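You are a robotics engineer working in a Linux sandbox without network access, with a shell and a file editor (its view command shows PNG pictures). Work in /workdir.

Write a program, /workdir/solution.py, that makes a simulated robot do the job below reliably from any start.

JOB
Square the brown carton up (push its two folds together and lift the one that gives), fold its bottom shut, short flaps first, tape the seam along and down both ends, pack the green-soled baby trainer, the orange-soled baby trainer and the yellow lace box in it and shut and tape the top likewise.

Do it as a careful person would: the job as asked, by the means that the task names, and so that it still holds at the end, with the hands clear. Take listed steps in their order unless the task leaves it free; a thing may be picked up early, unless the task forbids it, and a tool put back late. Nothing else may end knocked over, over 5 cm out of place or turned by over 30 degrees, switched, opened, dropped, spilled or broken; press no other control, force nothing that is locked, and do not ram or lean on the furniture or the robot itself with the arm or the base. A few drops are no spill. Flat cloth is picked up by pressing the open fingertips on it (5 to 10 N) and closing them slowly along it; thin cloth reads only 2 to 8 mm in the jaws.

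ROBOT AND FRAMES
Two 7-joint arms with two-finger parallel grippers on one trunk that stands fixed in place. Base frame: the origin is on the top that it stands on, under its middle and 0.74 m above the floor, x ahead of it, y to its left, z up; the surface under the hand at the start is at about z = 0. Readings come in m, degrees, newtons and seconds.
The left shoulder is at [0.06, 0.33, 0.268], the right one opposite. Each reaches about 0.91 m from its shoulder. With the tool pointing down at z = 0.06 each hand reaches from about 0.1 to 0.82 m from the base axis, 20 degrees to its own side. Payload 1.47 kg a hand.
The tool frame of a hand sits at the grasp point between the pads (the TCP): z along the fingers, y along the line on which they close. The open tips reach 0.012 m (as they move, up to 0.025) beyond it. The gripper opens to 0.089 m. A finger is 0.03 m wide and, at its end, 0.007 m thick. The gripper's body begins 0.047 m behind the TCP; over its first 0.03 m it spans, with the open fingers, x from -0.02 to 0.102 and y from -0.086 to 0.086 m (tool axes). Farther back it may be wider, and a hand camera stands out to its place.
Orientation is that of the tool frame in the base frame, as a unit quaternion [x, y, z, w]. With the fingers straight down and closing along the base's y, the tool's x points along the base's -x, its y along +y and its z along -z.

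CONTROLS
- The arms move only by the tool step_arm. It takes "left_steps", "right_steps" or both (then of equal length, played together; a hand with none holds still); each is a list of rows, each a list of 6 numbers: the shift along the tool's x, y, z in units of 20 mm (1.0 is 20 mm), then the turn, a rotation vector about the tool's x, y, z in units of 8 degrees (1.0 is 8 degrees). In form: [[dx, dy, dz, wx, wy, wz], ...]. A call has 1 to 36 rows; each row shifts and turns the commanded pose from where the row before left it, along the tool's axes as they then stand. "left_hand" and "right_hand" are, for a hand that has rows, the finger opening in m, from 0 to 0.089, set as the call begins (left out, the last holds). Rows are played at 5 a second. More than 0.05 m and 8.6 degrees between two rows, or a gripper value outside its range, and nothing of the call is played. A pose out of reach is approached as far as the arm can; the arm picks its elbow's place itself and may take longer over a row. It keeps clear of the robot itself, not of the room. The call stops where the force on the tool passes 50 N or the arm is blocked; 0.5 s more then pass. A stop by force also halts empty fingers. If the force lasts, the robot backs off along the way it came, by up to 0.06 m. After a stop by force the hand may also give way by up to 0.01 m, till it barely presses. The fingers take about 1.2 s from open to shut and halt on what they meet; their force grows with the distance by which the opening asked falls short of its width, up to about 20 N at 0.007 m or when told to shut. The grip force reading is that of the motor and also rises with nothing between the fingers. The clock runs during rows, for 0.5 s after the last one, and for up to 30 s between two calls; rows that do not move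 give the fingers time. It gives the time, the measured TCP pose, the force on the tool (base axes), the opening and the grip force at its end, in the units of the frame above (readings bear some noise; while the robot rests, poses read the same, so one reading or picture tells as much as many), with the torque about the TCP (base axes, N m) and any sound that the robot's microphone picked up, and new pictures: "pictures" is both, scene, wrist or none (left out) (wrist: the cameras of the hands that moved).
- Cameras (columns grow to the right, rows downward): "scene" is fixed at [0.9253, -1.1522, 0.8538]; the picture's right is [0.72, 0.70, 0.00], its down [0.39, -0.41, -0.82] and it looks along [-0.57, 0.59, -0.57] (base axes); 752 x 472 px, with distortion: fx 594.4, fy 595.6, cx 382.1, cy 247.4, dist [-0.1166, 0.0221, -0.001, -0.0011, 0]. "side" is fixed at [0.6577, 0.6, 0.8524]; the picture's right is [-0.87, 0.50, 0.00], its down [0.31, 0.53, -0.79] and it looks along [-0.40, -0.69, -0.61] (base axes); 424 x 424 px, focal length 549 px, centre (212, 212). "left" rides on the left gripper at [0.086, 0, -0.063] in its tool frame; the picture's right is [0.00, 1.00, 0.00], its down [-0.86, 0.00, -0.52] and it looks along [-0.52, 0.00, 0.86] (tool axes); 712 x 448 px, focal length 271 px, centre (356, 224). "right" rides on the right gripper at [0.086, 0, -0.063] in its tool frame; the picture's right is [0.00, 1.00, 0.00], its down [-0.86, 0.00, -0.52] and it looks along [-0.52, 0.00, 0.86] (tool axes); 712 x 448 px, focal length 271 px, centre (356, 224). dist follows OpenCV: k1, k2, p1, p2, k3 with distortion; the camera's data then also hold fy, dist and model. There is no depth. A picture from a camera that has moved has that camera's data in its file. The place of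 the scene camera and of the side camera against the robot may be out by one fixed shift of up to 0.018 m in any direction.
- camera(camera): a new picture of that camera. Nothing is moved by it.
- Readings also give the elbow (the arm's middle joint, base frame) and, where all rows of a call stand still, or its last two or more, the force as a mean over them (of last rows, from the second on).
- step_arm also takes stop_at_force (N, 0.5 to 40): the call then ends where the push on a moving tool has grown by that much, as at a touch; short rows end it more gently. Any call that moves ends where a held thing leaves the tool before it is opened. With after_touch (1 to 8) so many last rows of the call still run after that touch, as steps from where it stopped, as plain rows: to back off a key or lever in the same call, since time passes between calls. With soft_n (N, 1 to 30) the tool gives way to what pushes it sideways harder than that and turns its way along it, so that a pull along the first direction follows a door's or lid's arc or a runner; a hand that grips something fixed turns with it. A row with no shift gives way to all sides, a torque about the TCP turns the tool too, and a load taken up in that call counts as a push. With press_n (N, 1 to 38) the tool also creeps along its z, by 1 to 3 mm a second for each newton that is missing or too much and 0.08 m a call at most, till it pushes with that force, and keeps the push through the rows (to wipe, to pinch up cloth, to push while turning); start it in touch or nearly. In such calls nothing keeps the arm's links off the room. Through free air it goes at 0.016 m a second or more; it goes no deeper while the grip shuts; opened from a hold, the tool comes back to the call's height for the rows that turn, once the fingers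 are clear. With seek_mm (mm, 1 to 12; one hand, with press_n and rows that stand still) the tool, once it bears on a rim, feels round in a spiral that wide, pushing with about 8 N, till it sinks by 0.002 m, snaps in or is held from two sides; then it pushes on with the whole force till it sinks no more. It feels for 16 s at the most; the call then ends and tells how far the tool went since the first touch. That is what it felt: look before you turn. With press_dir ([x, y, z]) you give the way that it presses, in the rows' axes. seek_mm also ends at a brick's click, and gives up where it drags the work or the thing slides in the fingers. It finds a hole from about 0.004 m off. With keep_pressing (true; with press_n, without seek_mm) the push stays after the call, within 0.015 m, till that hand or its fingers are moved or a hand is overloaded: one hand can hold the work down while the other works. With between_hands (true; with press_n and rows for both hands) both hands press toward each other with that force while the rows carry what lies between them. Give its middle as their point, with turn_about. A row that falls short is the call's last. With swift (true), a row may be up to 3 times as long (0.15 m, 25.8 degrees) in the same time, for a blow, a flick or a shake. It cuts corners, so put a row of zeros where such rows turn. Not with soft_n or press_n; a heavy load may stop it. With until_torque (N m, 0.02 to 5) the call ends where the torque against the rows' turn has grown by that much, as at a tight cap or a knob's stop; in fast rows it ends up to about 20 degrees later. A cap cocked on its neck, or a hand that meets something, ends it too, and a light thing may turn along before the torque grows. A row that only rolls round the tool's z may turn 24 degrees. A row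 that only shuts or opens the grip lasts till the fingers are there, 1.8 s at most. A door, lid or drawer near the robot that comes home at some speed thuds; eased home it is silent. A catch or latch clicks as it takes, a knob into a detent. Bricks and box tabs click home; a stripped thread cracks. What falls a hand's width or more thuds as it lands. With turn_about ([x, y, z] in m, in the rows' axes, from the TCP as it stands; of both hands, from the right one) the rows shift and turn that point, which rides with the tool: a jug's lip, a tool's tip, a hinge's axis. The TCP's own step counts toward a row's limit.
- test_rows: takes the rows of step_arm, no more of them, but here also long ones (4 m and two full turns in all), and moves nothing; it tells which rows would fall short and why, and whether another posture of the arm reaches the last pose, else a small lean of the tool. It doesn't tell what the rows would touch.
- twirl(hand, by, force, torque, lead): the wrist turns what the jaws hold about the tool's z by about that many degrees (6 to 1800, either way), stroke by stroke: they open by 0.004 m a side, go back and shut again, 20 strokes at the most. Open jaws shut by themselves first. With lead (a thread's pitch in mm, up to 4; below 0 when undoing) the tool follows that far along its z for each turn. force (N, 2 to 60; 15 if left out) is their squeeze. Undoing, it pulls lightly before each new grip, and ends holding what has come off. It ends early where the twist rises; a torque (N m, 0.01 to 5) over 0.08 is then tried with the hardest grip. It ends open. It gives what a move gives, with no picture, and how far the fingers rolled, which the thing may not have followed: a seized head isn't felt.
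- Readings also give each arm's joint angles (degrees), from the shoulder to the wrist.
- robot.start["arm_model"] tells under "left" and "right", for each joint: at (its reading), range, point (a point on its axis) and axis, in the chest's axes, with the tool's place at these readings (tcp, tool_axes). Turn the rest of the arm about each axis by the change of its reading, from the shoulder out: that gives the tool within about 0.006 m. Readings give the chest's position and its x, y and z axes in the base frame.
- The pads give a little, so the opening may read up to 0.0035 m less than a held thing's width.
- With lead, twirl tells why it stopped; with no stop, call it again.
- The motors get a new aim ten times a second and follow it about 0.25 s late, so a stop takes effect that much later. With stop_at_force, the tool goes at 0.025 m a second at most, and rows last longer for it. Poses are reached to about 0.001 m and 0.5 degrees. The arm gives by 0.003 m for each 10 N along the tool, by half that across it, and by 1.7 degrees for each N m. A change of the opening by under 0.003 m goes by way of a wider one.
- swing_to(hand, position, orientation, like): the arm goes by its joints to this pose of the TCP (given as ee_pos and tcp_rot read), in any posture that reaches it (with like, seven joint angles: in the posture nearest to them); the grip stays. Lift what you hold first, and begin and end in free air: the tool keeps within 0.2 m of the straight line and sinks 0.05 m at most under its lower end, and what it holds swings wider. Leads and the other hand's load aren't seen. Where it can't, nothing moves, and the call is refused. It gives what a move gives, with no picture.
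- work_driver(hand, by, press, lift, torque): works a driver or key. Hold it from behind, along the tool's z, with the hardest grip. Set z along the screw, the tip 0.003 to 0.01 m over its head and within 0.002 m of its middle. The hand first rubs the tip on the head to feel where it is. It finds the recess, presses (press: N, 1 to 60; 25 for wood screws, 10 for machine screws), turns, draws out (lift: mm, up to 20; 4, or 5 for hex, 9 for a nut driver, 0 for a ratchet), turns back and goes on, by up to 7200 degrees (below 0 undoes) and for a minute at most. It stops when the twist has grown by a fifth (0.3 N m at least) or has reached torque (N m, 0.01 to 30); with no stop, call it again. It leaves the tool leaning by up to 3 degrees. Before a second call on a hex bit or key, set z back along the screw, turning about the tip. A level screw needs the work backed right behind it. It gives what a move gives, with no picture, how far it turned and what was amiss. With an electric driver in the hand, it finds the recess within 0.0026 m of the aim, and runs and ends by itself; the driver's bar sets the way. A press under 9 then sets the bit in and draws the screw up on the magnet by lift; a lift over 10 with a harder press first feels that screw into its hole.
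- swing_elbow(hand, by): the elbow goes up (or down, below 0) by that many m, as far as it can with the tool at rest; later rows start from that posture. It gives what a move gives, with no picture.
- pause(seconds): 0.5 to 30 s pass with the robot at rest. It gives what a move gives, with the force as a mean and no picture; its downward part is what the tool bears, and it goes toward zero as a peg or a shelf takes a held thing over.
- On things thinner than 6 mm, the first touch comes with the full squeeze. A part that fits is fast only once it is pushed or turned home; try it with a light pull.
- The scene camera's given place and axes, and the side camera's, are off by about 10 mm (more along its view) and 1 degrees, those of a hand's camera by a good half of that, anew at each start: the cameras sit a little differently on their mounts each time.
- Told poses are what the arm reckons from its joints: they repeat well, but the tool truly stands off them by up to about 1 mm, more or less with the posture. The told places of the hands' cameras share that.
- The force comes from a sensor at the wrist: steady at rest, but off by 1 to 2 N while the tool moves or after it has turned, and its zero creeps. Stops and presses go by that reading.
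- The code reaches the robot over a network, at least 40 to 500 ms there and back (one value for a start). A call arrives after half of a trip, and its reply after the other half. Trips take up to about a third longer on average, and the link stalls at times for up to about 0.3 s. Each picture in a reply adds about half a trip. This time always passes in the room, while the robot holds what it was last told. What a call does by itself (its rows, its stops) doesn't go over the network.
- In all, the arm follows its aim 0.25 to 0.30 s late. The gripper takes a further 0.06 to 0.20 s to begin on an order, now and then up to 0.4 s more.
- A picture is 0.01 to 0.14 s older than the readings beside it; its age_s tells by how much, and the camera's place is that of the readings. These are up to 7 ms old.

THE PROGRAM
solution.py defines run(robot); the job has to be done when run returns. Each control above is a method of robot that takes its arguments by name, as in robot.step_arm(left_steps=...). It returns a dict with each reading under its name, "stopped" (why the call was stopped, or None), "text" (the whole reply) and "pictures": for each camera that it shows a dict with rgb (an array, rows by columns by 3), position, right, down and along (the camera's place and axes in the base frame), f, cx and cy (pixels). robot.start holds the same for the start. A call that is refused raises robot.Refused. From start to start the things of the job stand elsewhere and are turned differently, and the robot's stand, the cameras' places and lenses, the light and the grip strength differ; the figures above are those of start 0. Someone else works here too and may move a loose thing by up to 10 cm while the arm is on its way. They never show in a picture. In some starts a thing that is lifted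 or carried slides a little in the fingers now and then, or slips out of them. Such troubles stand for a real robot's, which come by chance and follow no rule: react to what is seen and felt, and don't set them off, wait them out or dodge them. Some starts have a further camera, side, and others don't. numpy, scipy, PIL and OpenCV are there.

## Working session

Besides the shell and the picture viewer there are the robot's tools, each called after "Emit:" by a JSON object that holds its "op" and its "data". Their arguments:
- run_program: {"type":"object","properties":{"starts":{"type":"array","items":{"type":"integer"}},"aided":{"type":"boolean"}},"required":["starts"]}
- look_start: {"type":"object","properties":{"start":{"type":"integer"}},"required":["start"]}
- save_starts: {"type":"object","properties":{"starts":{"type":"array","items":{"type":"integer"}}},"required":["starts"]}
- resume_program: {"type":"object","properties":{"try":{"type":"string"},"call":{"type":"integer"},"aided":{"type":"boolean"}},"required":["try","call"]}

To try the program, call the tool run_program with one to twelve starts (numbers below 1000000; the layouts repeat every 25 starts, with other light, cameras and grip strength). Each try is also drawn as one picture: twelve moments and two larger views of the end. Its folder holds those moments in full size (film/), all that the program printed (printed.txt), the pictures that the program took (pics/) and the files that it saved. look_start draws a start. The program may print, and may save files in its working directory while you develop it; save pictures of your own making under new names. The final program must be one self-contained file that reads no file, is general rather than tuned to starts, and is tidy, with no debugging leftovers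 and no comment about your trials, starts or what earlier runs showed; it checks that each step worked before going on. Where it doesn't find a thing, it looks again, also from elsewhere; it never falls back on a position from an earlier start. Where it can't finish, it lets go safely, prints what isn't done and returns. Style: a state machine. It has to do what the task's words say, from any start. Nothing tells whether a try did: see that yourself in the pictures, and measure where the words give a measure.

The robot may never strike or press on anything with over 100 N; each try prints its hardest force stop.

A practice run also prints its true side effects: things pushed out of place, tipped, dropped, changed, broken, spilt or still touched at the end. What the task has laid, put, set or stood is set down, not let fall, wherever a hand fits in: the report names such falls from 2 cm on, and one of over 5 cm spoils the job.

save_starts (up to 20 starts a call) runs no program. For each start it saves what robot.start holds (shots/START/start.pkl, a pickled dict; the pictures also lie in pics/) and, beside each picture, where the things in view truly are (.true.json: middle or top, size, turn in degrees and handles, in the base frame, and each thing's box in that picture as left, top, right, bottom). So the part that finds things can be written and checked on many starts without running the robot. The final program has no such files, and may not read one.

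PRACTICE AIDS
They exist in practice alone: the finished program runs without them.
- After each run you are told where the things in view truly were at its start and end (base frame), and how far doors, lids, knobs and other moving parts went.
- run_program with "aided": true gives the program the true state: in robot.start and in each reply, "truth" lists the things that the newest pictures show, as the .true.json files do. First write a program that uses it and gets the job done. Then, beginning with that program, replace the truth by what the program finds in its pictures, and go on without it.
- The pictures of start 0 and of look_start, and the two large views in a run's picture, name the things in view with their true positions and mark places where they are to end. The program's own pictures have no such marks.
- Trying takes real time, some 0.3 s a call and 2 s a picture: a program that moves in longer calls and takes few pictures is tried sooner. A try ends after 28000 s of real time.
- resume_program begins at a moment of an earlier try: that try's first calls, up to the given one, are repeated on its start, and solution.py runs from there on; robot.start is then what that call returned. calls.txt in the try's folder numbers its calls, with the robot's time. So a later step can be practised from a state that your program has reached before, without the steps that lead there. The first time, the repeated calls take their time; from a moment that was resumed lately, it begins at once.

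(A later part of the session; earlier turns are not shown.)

```bash
cd /workdir && sed -n 520,860p src/e_job.py
```

```text
        else:
            raise Trouble('the carton did not open')
        rig.follow({LEFT: [raised(stop(88, 0.02), 0.05), raised(stop(88, 0.06), 0.2)]})
        rig.follow({RIGHT: [lifter(angle, 0, press) for angle in range(93, 134, 5)]}, step=0.007, settle=12)
        rig.follow({RIGHT: [lifter(angle, 0, press / 2) for angle in range(128, 87, -5)] + [raised(lifter(88, 0.02), 0.08)]},
                   step=0.015)
        self.eyes.confirm(LYING, place=frame(55))
        return 'stand_up'

    def between_hands(self, way_of):
        """Takes the carton between the hands by its ends. way_of tells each hand's way at a distance from the middle."""
        rig = self.rig
        wide, tight = END + 0.018, END - 0.0035
        coming = both(lambda hand: [raised(way_of(hand, wide)[0], 0.07), way_of(hand, wide)[0]])
        leaving = both(lambda hand: [way_of(hand, wide)[-1], raised(way_of(hand, wide + 0.015)[-1], 0.11)])
        rig.grip(both(lambda hand: 0.022))
        rig.ready(both(lambda hand: coming[hand] + way_of(hand, tight) + leaving[hand]), [CARTON])
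        rig.follow(coming, settle=2)
        slack = rig.force(LEFT)[1] - rig.force(RIGHT)[1]
        rig.follow(both(lambda hand: way_of(hand, tight)[:1]), step=0.003, settle=3)
        squeeze = (rig.force(LEFT)[1] - rig.force(RIGHT)[1] - slack) / 2
        if squeeze < 2:
            raise Trouble('the carton is not between the hands')
        tight -= (11 - squeeze) / 3000
        rig.follow(both(lambda hand: way_of(hand, tight)), step=0.01, angle=4, settle=1)
        rig.follow(leaving, step=0.008)

    def centred_carton(self):
        """Measures the standing carton, after sliding it back to its spot if it has strayed."""
        carton = self.eyes.carton()
        distance, angle = gap(carton, STANDING_SPOT)
        if distance < 0.011 and angle < 3.5:
            return carton
        height = HEIGHT[self.eyes.stance] - 0.03
        self.between_hands(lambda hand, reach: [T @ edge_on(hand, (0, SIDE[hand] * reach, height), 12, 15) for T in (carton, STANDING_SPOT)])
        self.eyes.note(CARTON, STANDING_SPOT)
        return self.eyes.carton()

    def tip_over(self, stance, next_stance, pin, drift=BASE):
        """Takes the carton between the hands by its ends and tips it a quarter turn away from the robot.

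        pin is where the fingers hold it: how far behind the edge it tips over, and how high. The hands
        turn it in the air till the pin is past that edge, then set the edge down and let it pivot.
        They allow for the drift that the carton has afterwards, as it settles and is worked on.
        """
        edge = self.eyes.places[CARTON] @ shift(REACH[stance], 0, 0)
        last_edge = STANDING_SPOT @ inv(drift) @ shift(-REACH[next_stance], 0, 0)
        carried = np.degrees(np.arctan2(*pin)) + 17
        first_roll = 46 - carried

        def hold(hand, edge, angle, reach):
            point = apply(turn(Y, angle), (-pin[0], SIDE[hand] * reach, pin[1]))
            return edge @ edge_on(hand, point, 12, np.interp(angle, [0, carried, 90], [first_roll, 46, 25]))

        def tipping(hand, reach):
            stages = np.r_[np.linspace(0, carried, 5), np.linspace(carried, 90, 7)]
            drawn_in = np.r_[0, 0.06, 0.26, 0.6, np.full(5, 0.9), 0.92, 0.96, 1]
            heights = np.r_[0.015, np.full(4, 0.022), np.linspace(-0.001, -0.002, 7)]
            return [hold(hand, raised(blend(edge, last_edge, share), z), angle, reach)
                    for angle, share, z in zip(stages, drawn_in, heights)]

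        self.between_hands(tipping)
        self.eyes.confirm(next_stance, None if next_stance == ON_SIDE else (0, 0), STANDING_SPOT)

    def stand_up(self):
        self.tip_over(LYING, INVERTED, (0.097, 0.135), on_table(0, 0, 4))
        return 'fold_short_flaps'

    def lay_on_side(self):
        self.tip_over(INVERTED, ON_SIDE, (0.075, 0.138))
        return 'set_upright'

    def set_upright(self):
        self.tip_over(ON_SIDE, UPRIGHT, (0.07, 0.13), on_table(0.008, 0, -3))
        return 'pack'

    def unpacked(self):
        return [name for name in GOODS if name not in self.packed]

    def pack(self):
        rig, hand, name = self.rig, LEFT, self.unpacked()[0]
        berth, carton = BERTHS[name], self.centred_carton()
        cost, _, hold = self.easiest_hold(name, self.eyes.places[name], berth.holds, [hand])
        if cost > 2 * FAIR:
            self.set_aside(name)
            return 'pack'
        self.pick(name, hand, hold)
        T = berth.tool(carton, hold)
        rig.ready({hand: [raised(T, 0.19), T]}, [CARTON])
        self.lower(T, 0.013)
        self.let_go(rig.width(hand) + 0.014)
        rig.grip({hand: rig.width(hand) - 0.004})
        rig.follow({hand: [raised(T, 0.06)]}, step=0.008)
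        rig.follow({hand: [raised(T, 0.19)]})
        return 'tuck_in'

    def tuck_in(self):
        """Checks that a thing is in the carton, and shoves it to the wall to make room for the next."""
        rig, hand, name = self.rig, LEFT, self.unpacked()[0]
        if not self.eyes.in_carton(name):
            raise Trouble(f'the {name} is not in the carton')
        berth = BERTHS[name]
        if berth.shove:
            way = berth.shoving(self.eyes.places[CARTON])
            rig.grip({hand: 0})
            rig.ready({hand: way}, [CARTON])
            if rig.move({hand: way[:2]}, step=0.015) and rig.move({hand: way[2:-1]}, step=0.005, angle=3, stop_at_force=10):
                rig.grip({hand: berth.shove[-1]})
                rig.grip({hand: 0})
            rig.follow({hand: [raised(rig.aim[hand], 0.24 - rig.aim[hand][2, 3])]})
        self.packed.append(name)
        return 'pack' if self.unpacked() else 'fold_short_flaps'

    def fold_short_flaps(self):
        rig, stance = self.rig, self.eyes.stance
        hinges = raised(self.centred_carton(), HEIGHT[stance] - 2 * CARD)
        tilt, deepest = 25, (155 if stance == INVERTED else 106)

        def pusher(hand, angle, radius=0.062, away=0.0):
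            off = CARD + away + max(0, 0.03 * sin(angle - 90 + tilt))
            point = (0, SIDE[hand] * (LENGTH / 2 - radius * sin(angle) + off * cos(angle)), radius * cos(angle) + off * sin(angle))
            return hinges @ edge_on(hand, point, tilt, 5)

        coming = both(lambda hand: [pusher(hand, 0, 0.11, 0.04), pusher(hand, 0, away=0.025)])
        folding = both(lambda hand: [pusher(hand, angle) for angle in np.linspace(0, deepest, 16)])
        leaving = both(lambda hand: [pusher(hand, 90), pusher(hand, 45, away=0.01), pusher(hand, 10, 0.13)])
        rig.grip(both(lambda hand: 0.02))
        rig.ready(both(lambda hand: coming[hand] + folding[hand] + leaving[hand]), [CARTON])
        rig.follow(coming)
        rig.follow(folding, step=0.007, settle=8)
        rig.follow(leaving, step=0.012)
        self.eyes.confirm(stance, (87 if stance == INVERTED else 54, 0))
        return 'fold_long_flaps' if stance == INVERTED else 'pin_short_flaps'

    def pin_short_flaps(self):
        """Over the goods the short flaps do not stay down, so one hand pins them till the far flap is over them."""
        rig = self.rig
        hinges = raised(self.centred_carton(), HEIGHT[UPRIGHT] - CARD)
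        pin = hinges @ shift(-0.03, 0, tip_length(OPEN) - 0.028) @ down(180)

        def pusher(angle, radius=0.05, away=0.0):
            return on_long_flap(LEFT, hinges, angle, radius, away, y=0.05)

        coming = [pusher(0, 0.12, 0.02), pusher(0, away=0.02)]
        folding = [pusher(angle) for angle in range(0, 91, 6)]
        rig.grip({LEFT: 0, RIGHT: OPEN})
        rig.ready({LEFT: coming + folding, RIGHT: [raised(pin, 0.12), pin]}, [CARTON])
        rig.follow({LEFT: coming[1:], RIGHT: [pin]}, step=0.005, stop_at_force=20)
        self.bear_down(RIGHT, pin, 12)
        rig.follow({LEFT: folding}, step=0.007)
        self.bear_down(LEFT, raised(folding[-1], 0.002), 22)
        rig.follow({RIGHT: [raised(pin, 0.13)]}, step=0.012)
        return 'fold_last_flap'

    def fold_last_flap(self):
        """Folds the near flap while the other hand's push on the far one keeps the carton in place."""
        rig = self.rig
        hinges = raised(self.eyes.places[CARTON], HEIGHT[UPRIGHT] - CARD)

        def pusher(angle, radius=0.055, away=0.0):
            return on_long_flap(RIGHT, hinges, angle, radius, away, y=-0.02)

        coming = [pusher(0, 0.12, 0.02), pusher(0, away=0.02)]
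        folding = [pusher(angle) for angle in range(0, 91, 6)]
        leaving = {hand: [shift(SIDE[hand] * 0.02, 0, 0.04) @ T, shift(SIDE[hand] * 0.03, SIDE[hand] * 0.06, 0.13) @ T]
                   for hand, T in ((LEFT, rig.aim[LEFT]), (RIGHT, folding[-1]))}
        rig.grip({RIGHT: 0})
        rig.ready({RIGHT: coming + folding + leaving[RIGHT]}, [CARTON])
        rig.follow({RIGHT: coming})
        rig.follow({RIGHT: folding}, step=0.007, settle=8)
        rig.follow(leaving, step=0.012)
        self.eyes.confirm(UPRIGHT, (87, 47))
        return 'take_gun'

    def fold_long_flaps(self):
        rig = self.rig
        hinges = raised(self.centred_carton(), HEIGHT[INVERTED] - CARD)
        coming = both(lambda hand: [shift(0, SIDE[hand] * 0.05, 0) @ on_long_flap(hand, hinges, 0, 0.12, 0.02),
                                    on_long_flap(hand, hinges, 0, 0.1, 0.02), on_long_flap(hand, hinges, 0, away=0.02)])
        folding = both(lambda hand: [on_long_flap(hand, hinges, angle) for angle in range(0, 91, 6)])
        leaving = both(lambda hand: [on_long_flap(hand, hinges, 60), on_long_flap(hand, hinges, 30),
                                     shift(0, SIDE[hand] * 0.08, 0) @ on_long_flap(hand, hinges, 10, 0.13)])
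        rig.grip(both(lambda hand: 0))
        rig.ready(both(lambda hand: coming[hand] + folding[hand] + leaving[hand]), [CARTON])
        rig.follow(coming)
        rig.follow(folding, step=0.007, settle=8)
        rig.follow(leaving, step=0.012)
        self.eyes.confirm(INVERTED, (87, 47))
        return 'take_gun'

    def easiest_lift(self, place, hold=GUN_HOLD):
        """A way for the right hand, in the frame of the lying gun, that raises it clear of everything."""
        def room(T):
            return nearest(self.others(GUN), apply(place @ T, GUN_BALLS[:, :3]))

        lifts = [gun_lift(back, aside) for back in (0, 0.1, 0.2, 0.3, 0.4) for aside in (0, -0.06, 0.06)]
        ways = [[raised(hold, 0.09), *(lift @ hold)] for lift in np.array(lifts) if min(map(room, lift)) > min(room(BASE) - 0.005, 0.04)]
        index = self.rig.choose([list(place @ way) for way in ways], [GUN], [RIGHT], FAIR)[2]
        if index is None:
            raise Trouble('the right hand does not get at the tape gun')
        return ways[index]

    def raise_gun(self):
        rig, eyes, hand = self.rig, self.eyes, RIGHT
        rig.grip({hand: 0.055})
        lift = self.easiest_lift(eyes.places[GUN])
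        rig.ready_alone(hand, list(eyes.places[GUN] @ lift), [GUN])
        way = eyes.spot(GUN, hand) @ lift
        if GUN not in self.dropped:
            self.home[GUN] = eyes.places[GUN]
        rig.follow({hand: way[:2]}, step=0.005, stop_at_force=10)
        self.take_hold(GUN, hand, GUN_HOLD)
        self.slip, self.aside = np.zeros(3), 0.0
        rig.follow({hand: way[2:]}, settle=2)
        self.check_gun()

    def take_gun(self):
        self.centred_carton()
        self.raise_gun()
        return 'hold_flaps'

    def roll_on(self, way, normal, push, give):
        """Rolls the gun along the way, pushing against the normal; returns how often tape was heard to come off the roll.

        give is the hand's yield in m/N.
        """
        rig, ahead = self.rig, list(way)
        rig.follow({RIGHT: [shift(normal * 0.012) @ way[0]]}, step=0.012, settle=4)
        rig.sounds.clear()
        unloaded, depth, deepest = rig.force(RIGHT), -0.004, 0.012 + push * give
        while ahead:
            rig.follow({RIGHT: [shift(-normal * depth) @ ahead[0]]}, step=0.004, settle=3)
            lack = push - (rig.force(RIGHT) - unloaded) @ normal
            if len(ahead) < len(way) or lack < 0.1 * push or depth == deepest:
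                ahead.pop(0)
            depth = min(depth + 0.7 * lack * give, deepest)
        rig.follow({RIGHT: [shift(normal * max(deepest - depth, 0.01)) @ way[-1]]}, step=0.006)
        return rig.sounds.count('rip')

    def tape(self, way, normal, push, give, rips):
        """Tape only takes with the roller on the seam, so a stroke with too few rips is made again to either side."""
        for aside in self.aside + np.array([0, 0.011, -0.011]):
            if self.roll_on([shift(aside, 0, 0) @ T for T in way], normal, push, give) >= rips:
                self.aside = aside
                return
        raise Trouble('the tape does not take')

    def seam(self):
        return Seam(self.eyes.places[CARTON], HEIGHT[self.eyes.stance], self.slip)

    def check_gun(self):
        """Measures how far the roller is out of place because the gun has slid or turned in the fingers."""
        self.check_hold()
        hold = self.eyes.in_hand(*self.held)
        if hold is not None:
            self.slip = apply(GUN_HOLD @ inv(hold), GUN_ROLLER) - GUN_ROLLER
        if norm(self.slip) > 0.03:
            raise Trouble('the tape gun sits badly in the fingers')

    def bear_down(self, hand, T, force):
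        """Lowers the fingers on what lies at T till they press on it with the force."""
        rig = self.rig
        for height in np.arange(-0.002, -0.024, -0.002):
            rig.follow({hand: [raised(T, height)]}, step=0.005, settle=2)
            if rig.force(hand)[2] > force:
                return
        raise Trouble('the fingers do not meet the carton')

    def hold_flaps(self):
        """Brings the gun to the start of the seam, and holds the long flaps shut with the other hand."""
        rig, seam = self.rig, self.seam()
        rig.grip({LEFT: 0})
        rig.ready(seam.rehearsal(), [CARTON])
        rig.follow({LEFT: [seam.ASIDE]})
        rig.follow({RIGHT: seam.crossing}, step=0.015)
        rig.follow({LEFT: seam.over_flaps})
        rig.follow({RIGHT: seam.coming}, step=0.015, settle=1)
        rig.grip({LEFT: OPEN})
        self.bear_down(LEFT, seam.holding, 26)
        self.check_gun()
        return 'tape_first_end'

    def tape_first_end(self):
        seam = self.seam()
        self.tape(seam.first_end, seam.carton[:3, 1], push=4.7, give=0.0025, rips=2)
        self.rig.follow({RIGHT: [seam.first_edge]}, step=0.008)
        self.tape(seam.along[:2], Z, push=7, give=0.0005, rips=1)
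        self.eyes.expect(self.eyes.stance, (90, 90))
        return 'tape_seam'

    def tape_seam(self):
        rig, seam = self.rig, self.seam()
        rig.follow({LEFT: [raised(seam.holding, 0.04)]})
        rig.grip({LEFT: 0})
        rig.follow({LEFT: [seam.ASIDE]})
        self.tape(seam.along[1:], Z, push=7, give=0.0005, rips=9)
        rig.follow({RIGHT: seam.last_edge})
        self.check_hold()
        return 'tape_last_end'

    def tape_last_end(self):
        rig, seam = self.rig, self.seam()
        rig.follow({LEFT: [raised(seam.steadying, 0.03)]})
        rig.grip({LEFT: OPEN})
        self.bear_down(LEFT, seam.steadying, 15)
        self.tape(seam.last_end, -seam.carton[:3, 1], push=4.7, give=0.0012, rips=2)
        rig.follow({RIGHT: [seam.cut]}, step=0.012)
        rig.follow({LEFT: [raised(seam.steadying, 0.12)]})
        if 'snap' not in rig.sounds:
            raise Trouble('the tape is not cut')
        return 'put_gun_back'

    def lay_gun_down(self):
        rig, hand, place = self.rig, RIGHT, self.home[GUN]
        way = list(place @ self.easiest_lift(place, shift(-self.slip[0], 0, 0) @ GUN_HOLD))[::-1]
        rig.ready_alone(hand, way)
        self.check_hold()
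        rig.follow({hand: way[:-1]}, step=0.015, settle=1)
        self.let_go(0.055)
        self.eyes.note(GUN, place)
        rig.follow({hand: way[-1:]})
        self.eyes.spot(GUN, hand)

    def put_gun_back(self):
        if not self.held and np.any(np.greater(gap(self.eyes.places[GUN], self.home[GUN]), (0.035, 20))):
            self.raise_gun()
        if self.held:
            self.lay_gun_down()
        return 'check_seam'

    def check_seam(self):
        if not self.eyes.seam_taped():
            raise Trouble('the tape does not run along the seam and down both ends')
        self.taped.append(self.eyes.stance)
        return 'lay_on_side' if self.eyes.stance == INVERTED else 'done'


def run(robot):
    Job(robot).run()
```

```bash
cd /workdir && cat src/c_things.py src/d2_eyes.py
```

```text
# ---------------------------------------------------------------- the things

GREEN, ORANGE, LACES = 'green-soled trainer', 'orange-soled trainer', 'lace box'
GUN, CARTON, LEAFLET = 'tape gun', 'carton', 'leaflet'
GOODS = (LACES, ORANGE, GREEN)

# A thing's frame lies on the table under it. A trainer's x points to its toe, the gun's to its nose.
EXTENT = {GREEN: ((-0.074, 0.074), (-0.0265, 0.0265), (0, 0.058)),
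          ORANGE: ((-0.074, 0.074), (-0.0265, 0.0265), (0, 0.058)),
          LACES: ((-0.045, 0.045), (-0.02, 0.02), (0, 0.026)),
          GUN: ((-0.153, 0.153), (-0.056, 0.069), (0, 0.058))}

# A thing that has fallen over is rolled about its x by one of these angles, and its middle is then so high.
FALLEN = {GREEN: {109: 0.019, -109: 0.019}, ORANGE: {109: 0.019, -109: 0.019}, LACES: {90: 0.02}}

# The carton's y runs along its seams. While it lies, its frame is under the long wall that is
# lowest, its top flaps point along x, and the fold that gives is toward -y.
LENGTH, WIDTH, WALL, FLAP, CARD = 0.22, 0.15, 0.092, 0.075, 0.004
TUBE = WALL + 2 * FLAP
END, FLANK = LENGTH / 2 + CARD, WIDTH / 2 + CARD

# The stances that the carton goes through, with its reach along x and its height in each.
FLAT, LYING, INVERTED, ON_SIDE, UPRIGHT = 'flat', 'lying', 'inverted', 'on its side', 'upright'
REACH = {FLAT: TUBE / 2, LYING: TUBE / 2, INVERTED: FLANK, ON_SIDE: 0.0855, UPRIGHT: FLANK}
HEIGHT = {FLAT: 0.013, LYING: 2 * FLANK, INVERTED: 0.171, ON_SIDE: 2 * FLANK, UPRIGHT: 0.096}
SHEET = ((-TUBE / 2, TUBE / 2), (-LENGTH / 2 - WIDTH, LENGTH / 2), (0, HEIGHT[FLAT]))

GUN_GRIP, GUN_ROLLER, GUN_NOSE, ROLLER_RADIUS = (-0.112, -0.012, 0.03), (0.139, -0.044, 0.029), (0.151, 0, 0), 0.012
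GUN_BALLS = np.array([(0.139, -0.044, z, 0.013) for z in (0.01, 0.029, 0.048)]
                     + [(0.105, -0.015, z, 0.018) for z in (0.012, 0.044)]
                     + [(0.035 + 0.032 * cos(a), 0.015 + 0.032 * sin(a), z, 0.024)
                        for a in range(0, 360, 45) for z in (0.016, 0.042)]
                     + [(x, -0.012, 0.029, 0.02) for x in (-0.035, -0.07)] + [(-0.015, y, 0.008, 0.015) for y in (-0.012, 0.01)])

# The leaflet's frame is at the middle of its front edge, with x pointing in under its face.
LEAFLET_WIDTH, LEAFLET_FACE, LEAFLET_LEAN = 0.42, 0.297, 26.8


def corners(ranges):
    return np.array(list(itertools.product(*ranges)), float)


def rolled(name, roll):
    """The frame of a fallen thing, from the table under its middle."""
    return shift(0, 0, FALLEN[name][roll]) @ turn(X, roll) @ shift(0, 0, -EXTENT[name][2][1] / 2)


def footprint(name, pose, margin=0.0):
    """Points spread over the patch of table that a thing covers."""
    along, across, _ = np.add(EXTENT[name], (-margin, margin))
    return apply(pose, corners((np.linspace(*along, 9), np.linspace(*across, 4), [0.01])))


def blocks_of(name, pose):
    if name == LEAFLET:
        across = -LEAFLET_WIDTH / 2, LEAFLET_WIDTH / 2
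        return [Block(pose @ turn(Y, LEAFLET_LEAN), (0, 0.06), across, (0, LEAFLET_FACE)), Block(pose, (0.01, 0.2), across, (0, 0.01))]
    return [Block(pose, *EXTENT[name])]


def carton_blocks(pose, stance):
    if stance == FLAT:
        return [Block(pose, *SHEET)]
    flaps = 0.06 if stance in (INVERTED, UPRIGHT) else 0
    return [Block(pose, (-REACH[stance], REACH[stance]), (-END, END), (0, HEIGHT[stance] + flaps))]


def oval(x, y, z, length, width=None, count=12):
    angles = np.linspace(0, 360, count, endpoint=False)
    return np.c_[x + length / 2 * cos(angles), y + (width or length) / 2 * sin(angles), np.full(count, z)]


def border(ranges, out):
    """Points round the top of a box, this far outside it."""
    along, across = (np.linspace(low - out, high + out, 5) for low, high in ranges[:2])
    return np.array([(x, y, ranges[2][1]) for x in along for y in across if x in along[::4] or y in across[::4]])


# A thing is found by its marks, and then measured by the outlines of its parts, which are listed by colour.
# The parts may depend on further values, each within about its spread of 0.
Looks = collections.namedtuple('Looks', 'marks parts spreads', defaults=[()])


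def box_looks(colour, ranges):
    marks = [(colour, border(ranges, -0.006)), ('not ' + colour, border(ranges, 0.008))]
    return Looks(marks, lambda: {colour: [corners(ranges)]})


def trainer_looks(colour):
    marks = [('pale', oval(-0.042, 0, 0.057, 0.02, 0.008)), (colour, oval(-0.043, 0, 0.057, 0.044, 0.028)),
             (colour, oval(-0.004, 0, 0.052, 0.03, 0.01)), ('black', oval(0.042, 0, 0.035, 0.02, 0.012))]
    heel = np.vstack([oval(-0.04, 0, 0.003, 0.068, 0.047), oval(-0.042, 0, 0.03, 0.06, 0.042), oval(-0.044, 0, 0.057, 0.05, 0.03)])
    front = np.vstack([oval(0.014, 0, 0.004, 0.11, 0.054), oval(0.02, 0, 0.02, 0.108, 0.052), oval(-0.01, 0, 0.05, 0.04, 0.02)])
    return Looks(marks, lambda: {'not grey or buff': [heel, front], 'pale': [oval(-0.042, 0, 0.0578, 0.036, 0.019, 24)]})


def fallen_looks(name, roll):
    if name == LACES:
        return box_looks('yellow', np.sort(apply(rolled(name, roll), np.transpose(EXTENT[name])).T))
    side, (colour, parts) = np.sign(roll), next(iter(LOOKS[name].parts().items()))
    marks = [({GREEN: 'green', ORANGE: 'red'}[name], oval(-0.046, 0.009 * side, 0.041, 0.036, 0.006)),
             ('black', oval(0, 0.028 * side, 0.026, 0.1, 0.002)), (colour, oval(-0.035, -0.018 * side, 0.028, 0.04, 0.006)),
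             (colour[4:], oval(0.055, -0.028 * side, 0.004, 0.02, 0.004))]
    return Looks(marks, lambda: {colour: [apply(rolled(name, roll), part) for part in parts]})


def gun_looks():
    marks = [('red', oval(0.035, 0.015, 0.056, 0.056)), ('orange', oval(0.035, 0.015, 0.054, 0.093)),
             ('red', oval(-0.09, -0.012, 0.04, 0.11, 0.008))]
    hub = oval(0.035, 0.015, 0.055, 0.073, count=24)
    handle = np.array([(x, -0.012 + y, 0.029 + z) for x in (-0.152, -0.026) for y, z, _ in oval(0, 0, 0, 0.024, 0.036)])
    return Looks(marks, lambda: {'red': [hub, handle]})


def carton_looks(stance, flaps):
    """Once the carton is squared, its shape has a skew and, while it stands, a change of angle for each upper flap."""
    if stance == FLAT:
        return box_looks('card', SHEET)
    reach, height = REACH[stance], HEIGHT[stance]
    inside = np.add(((-reach, reach), (-END, END), (0, height)), (CARD, -CARD))

    def parts(skew=0.0, *bends):
        shear = np.eye(4)
        shear[1, 0 if flaps else 2] = skew
        shapes = [np.vstack([corners(inside + CARD * np.outer(axis, (-1, 1))) for axis in (X, Y, Z)])]
        for k, bend in enumerate(bends):
            out, half, z = ((LENGTH / 2, WIDTH / 2 - CARD, height - 2 * CARD), (WIDTH / 2, LENGTH / 2, height - CARD))[k % 2]
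            hinge = turn(Z, 90 - 90 * k) @ shift(out, 0, z) @ turn(Y, -flaps[k % 2] - bend)
            shapes.append(apply(hinge, corners(((0, CARD), (-half, half), (0, FLAP)))))
        return {'card': [apply(shear, shape) for shape in shapes]}

    marks = [('card', border(((-reach, reach), (-END, END), (0, z)), -0.007)) for z in (0.007, height - 0.007)]
    if flaps and not flaps[1]:
        marks.append(('card', corners(((-WIDTH / 2, WIDTH / 2), (-0.1, 0, 0.1), [height + FLAP - 0.02]))))
    return Looks(marks, parts, (0.05, 8, 8, 8, 8) if flaps else (0.05,))


LOOKS = {GREEN: trainer_looks('green'), ORANGE: trainer_looks('orange'), GUN: gun_looks(),
         LACES: box_looks('yellow', EXTENT[LACES])}
LOOKS.update({(name, roll): fallen_looks(name, roll) for name in FALLEN for roll in FALLEN[name]})
FLAP_TIPS = [apply(turn(Z, 90 - 90 * k), corners(([(END, FLANK)[k % 2] - CARD / 2], np.linspace(-0.06, 0.06, 7), [FLAP - 0.02])))
             for k in range(4)]


# ---------------------------------------------------------------- looking

HAND_CAMERA = shift(0.086, 0, -0.063) @ turn(Y, -31.16) @ turn(Z, 90)
POLE_BALLS = np.array(chain(0, 0.018, (0, 0, 0.03), (0, 0, 0.7)))[:, 1:]
TABLE, MAP_CELL = ((-0.1, 0.55), (-0.8, 0.45)), 0.01
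ALL_YAWS = np.arange(0, 360, 6)
OVER_OPEN_TOP = shift(0, 0.01, 0.23) @ down(-90) @ turn(Y, 10)

# Viewpoints: where the camera is, what it looks at, and the heading of the picture's top.
SURVEY = {LEFT: [((0.40, 0.25, 0.46), (0.22, 0.22, 0), 0), ((0.26, 0.04, 0.46), (0.24, 0.1, 0), -80),
                 ((0.17, 0.08, 0.48), (0.3, 0.05, 0), -160), ((0.36, 0.05, 0.50), (0.15, -0.05, 0), 0)],
          RIGHT: [((0.40, -0.25, 0.46), (0.22, -0.22, 0), 0), ((0.26, -0.04, 0.46), (0.24, -0.1, 0), 80),
                  ((0.17, -0.12, 0.48), (0.33, -0.15, 0), 160), ((0.3, -0.62, 0.46), (0.18, -0.58, 0), -40)]}
WIDER_SURVEY = {LEFT: [((0.42, 0.36, 0.42), (0.3, 0.34, 0), 0), ((0.14, 0.09, 0.42), (0.04, 0.18, 0), -50)],
                RIGHT: [((0.42, -0.45, 0.42), (0.32, -0.45, 0), 0), ((0.03, -0.66, 0.46), (0.02, -0.55, 0), -90),
                        ((0.14, -0.09, 0.42), (0.04, -0.18, 0), 50)]}


def viewing(eye, target, heading):
    """The pose of the tool for a viewpoint."""
    along = np.subtract(target, eye) / norm(np.subtract(target, eye))
    right = np.cross(along, (cos(heading), sin(heading), 0))
    T = shift(eye)
    T[:3, :3] = np.column_stack([right / norm(right), np.cross(along, right / norm(right)), along])
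    return T @ inv(HAND_CAMERA)


def around(T, distance, angle):
    """The area and the yaws of the poses near T."""
    return T[:2, 3:] + [-distance, distance], yaw_of(T) + np.arange(-angle, angle + 1, 6)


class Eyes:
    """Finds things with the hands' cameras, and keeps their places and the rig's obstacles up to date."""

    def __init__(self, rig):
        self.rig = rig
        self.mounts, self.greys = dict.fromkeys(HANDS, BASE), dict.fromkeys(HANDS, PLAIN_GREY)
        self.places, self.rolls = {}, {}
        self.stance, self.flaps = FLAT, None
        self.bare_map = None

    def view(self, hand):
        rig = self.rig
        picture = rig.robot.camera(camera=hand)['pictures'][hand]
        arms = [rig.arms[arm].balls(rig.joints(arm), finger_balls(rig.width(arm))) for arm in HANDS]
        balls = np.vstack([POLE_BALLS, *(np.c_[centres[0], radii] for centres, radii in arms)])
        return View(hand, picture, balls, self.mounts[hand], self.greys[hand])

    def tour(self, viewpoints):
        rig, views = self.rig, []
        for hand in HANDS:
            rig.rest(OTHER[hand])
            for viewpoint in viewpoints[hand]:
                rig.ready({hand: [viewing(*viewpoint)]})
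                views.append(self.view(hand))
        return views

    def survey(self, names):
        """Looks the table over for the named things, and learns from the pictures how the cameras see."""
        rig = self.rig
        if not self.places:
            rig.obstacles[LEAFLET] = [Block(BASE, (0.15, 1), (-1, 1), (0, 0.28)), Block(BASE, (-1, -0.08), (-1, 1), (0, 0.28))]
        views = [self.view(hand) for hand in HANDS]
        for viewpoints in (SURVEY, WIDER_SURVEY):
            views += self.tour(viewpoints)
            pairs = match_features(views)
            self.mounts = calibrate(pairs)
            self.greys = {hand: table_grey([view for view in views if view.hand == hand]) for hand in HANDS}
            for view in views:
                view.adjust(self.mounts[view.hand], self.greys[view.hand])
            names = [name for name in names if not self.find_anywhere(name, views)]
            if not names:
                break
        leaflet = find_leaflet(pairs, self.mounts)
        if leaflet is not None:
            self.note(LEAFLET, leaflet)
        elif LEAFLET not in self.places:
            rig.obstacles[LEAFLET] = rig.obstacles[LEAFLET][-1:]
        self.map_table(views)
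        if names:
            raise Trouble(f'the {names[0]} is nowhere to be seen')

    def map_table(self, views):
        """Marks where there is table with nothing on it but things of the job."""
        cells = np.stack(np.meshgrid(*(np.arange(*span, MAP_CELL) for span in TABLE), 0, indexing='ij'), -1)[:, :, 0]
        self.bare_map = np.nan_to_num(share_of(views, 'grey', cells)) > 0.25
        for name in (*GOODS, GUN, CARTON):
            for block in self.rig.obstacles.get(name, ()):
                self.bare_map |= block.distance(cells) < 0.012

    def bare(self, points):
        cells = (points[:, :2] - np.array(TABLE)[:, 0]) / MAP_CELL
        return map_coordinates(self.bare_map, cells.T, order=0).all()

    def note(self, name, place):
        self.places[name] = place
        self.rig.obstacles[name] = carton_blocks(place, self.stance) if name == CARTON else blocks_of(name, place)

    def expect(self, stance, flaps=None, place=None):
        """Takes on what the hands have done to the carton; flaps are the angles of the short and the long ones."""
        self.stance, self.flaps = stance, flaps
        self.note(CARTON, self.places[CARTON] if place is None else place)

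    def looks_of(self, name):
        if name == CARTON:
            return carton_looks(self.stance, self.flaps)
        return LOOKS[name, self.rolls[name]] if name in self.rolls else LOOKS[name]

    def find(self, name, views, area, yaws):
        """Notes where the views show a thing; returns how well it fits there, or 0 if they do not show it."""
        squared = name == CARTON and self.stance != FLAT
        for view in views:
            view.screens = [] if squared or self.stance == FLAT else self.rig.obstacles[CARTON]
        fit, place, _ = locate(views, self.looks_of(name), area, yaws, [self.places[name]] if squared else [])
        if fit < 0.45:
            return 0
        if name == CARTON and name not in self.places:
            place = facing_sheet(views, place)
        elif name == CARTON and gap(place, self.places[name])[1] > 90:
            place = place @ on_table(0, 0 if squared else -WIDTH, 180)
        self.note(name, place)
        return fit

    def find_anywhere(self, name, views):
        """As find, for a thing that may be anywhere on the table and may have fallen over."""
        self.rolls.pop(name, None)
        fit = self.find(name, views, TABLE, ALL_YAWS)
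        if fit < 0.75 and name in FALLEN:
            fallen_fit, place, roll = locate_fallen(views, name, TABLE, ALL_YAWS)
            if fallen_fit > max(fit, 0.45):
                fit, self.rolls[name] = fallen_fit, roll
                self.note(name, place)
        return fit

    def spot(self, name, hand):
        """Measures, from where the hand is, a thing that ought to be about where it was."""
        if not self.find(name, [self.view(hand)], *around(self.places[name], 0.03, 18)):
            raise Trouble(f'the {name} is not where it was')
        return self.places[name]

    def lies_still(self, name, hand):
        """Whether a thing right under the hand lies where it was measured."""
        view, place, looks = self.view(hand), self.places[name], self.looks_of(name)
        core = footprint(name, place, -0.01)
        covered = view.read(view.edge_distance(next(iter(looks.parts()))), core)[view.sees(core)] < 0
        return covered.sum() >= 0.72 * len(covered) and gap(fit_outline([view], looks, place)[1], place)[0] < 0.023

    def in_hand(self, name, hand, hold):
        """How a thing is held now that it may have slid or turned between the pads; None if it is not seen."""
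        pads, tool = turn(X, 90), self.rig.pose(hand)
        parts = {colour: [apply(inv(hold @ pads), part) for part in group] for colour, group in LOOKS[name].parts().items()}
        fit, place, _ = fit_outline([self.view(hand)], Looks([], lambda: parts), tool @ pads)
        return hold @ pads @ inv(place) @ tool if fit > 0.4 else None

    def inspect_carton(self):
        """Measures the carton from above both its ends; returns the views and how well it fits them."""
        self.rig.ready(both(lambda hand: [edge_on(hand, (0.255, 0.115 * SIDE[hand] - 0.035, 0.35), 12)]))
        self.rig.grip(both(lambda hand: OPEN))
        views = [self.view(hand) for hand in HANDS]
        return views, self.find(CARTON, views, *around(self.places[CARTON], 0.13, 36))

    def carton(self):
        if not self.inspect_carton()[1]:
            raise Trouble('the carton is not where it was')
        return self.places[CARTON]

    def confirm(self, stance, flaps=None, place=None):
        """Checks that the carton is as the hands should have left it. If it is not, it is taken to be as before."""
        before = self.stance, self.flaps
        self.expect(stance, flaps, place)
        views, fit = self.inspect_carton()
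        place = self.places[CARTON]
        if stance == before[0]:
            tips = [apply(raised(place, HEIGHT[stance]), FLAP_TIPS[k]) for k in range(4) if flaps[k % 2]]
            unchanged = any(np.nanmin(share_of(views, 'card', points), initial=1) > 0.9 for points in tips)
        else:
            unchanged = locate(views, carton_looks(*before), *around(place, 0.13, 36), [place])[0] > fit
        if unchanged:
            self.expect(*before)
            raise Trouble('a flap still stands up' if stance == before[0] else f'the carton is still {before[0]}')

    def seam_taped(self):
        """Whether the carton is redder on the seam, and down both ends, than beside it."""
        views, fit = self.inspect_carton()
        top = raised(self.places[CARTON], HEIGHT[self.stance])

        def redness(view, run, aside):
            """The tint at a run from the middle, measured along the tape's way, this far to both sides."""
            x, run, _ = corners((np.add.outer((-aside, aside), (-0.004, 0, 0.004)).ravel(), run + np.array([-0.004, 0, 0.004]), [0])).T
            points = apply(top, np.c_[x, SIDE[view.hand] * np.minimum(run, END), np.minimum(END - run, 0)])
            return np.median(view.read((view.rgb[..., 0] + 1.0) / (view.rgb[..., 1] + 1.0), points))

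        return fit and all(redness(view, run, 0.011) > 1.045 * redness(view, run, 0.04)
                           for view in views for run in (0.01, 0.03, 0.05, 0.07, 0.09, END + 0.022, END + 0.037))

    def in_carton(self, name):
        floor = self.places[CARTON]
        self.rig.ready_alone(LEFT, [floor @ OVER_OPEN_TOP])
        views = [self.view(LEFT)]
        return any(search(views, LOOKS[key].marks, *around(floor, 0.07, 180)) for key in (name, *((name, roll) for roll in FALLEN[name])))
```

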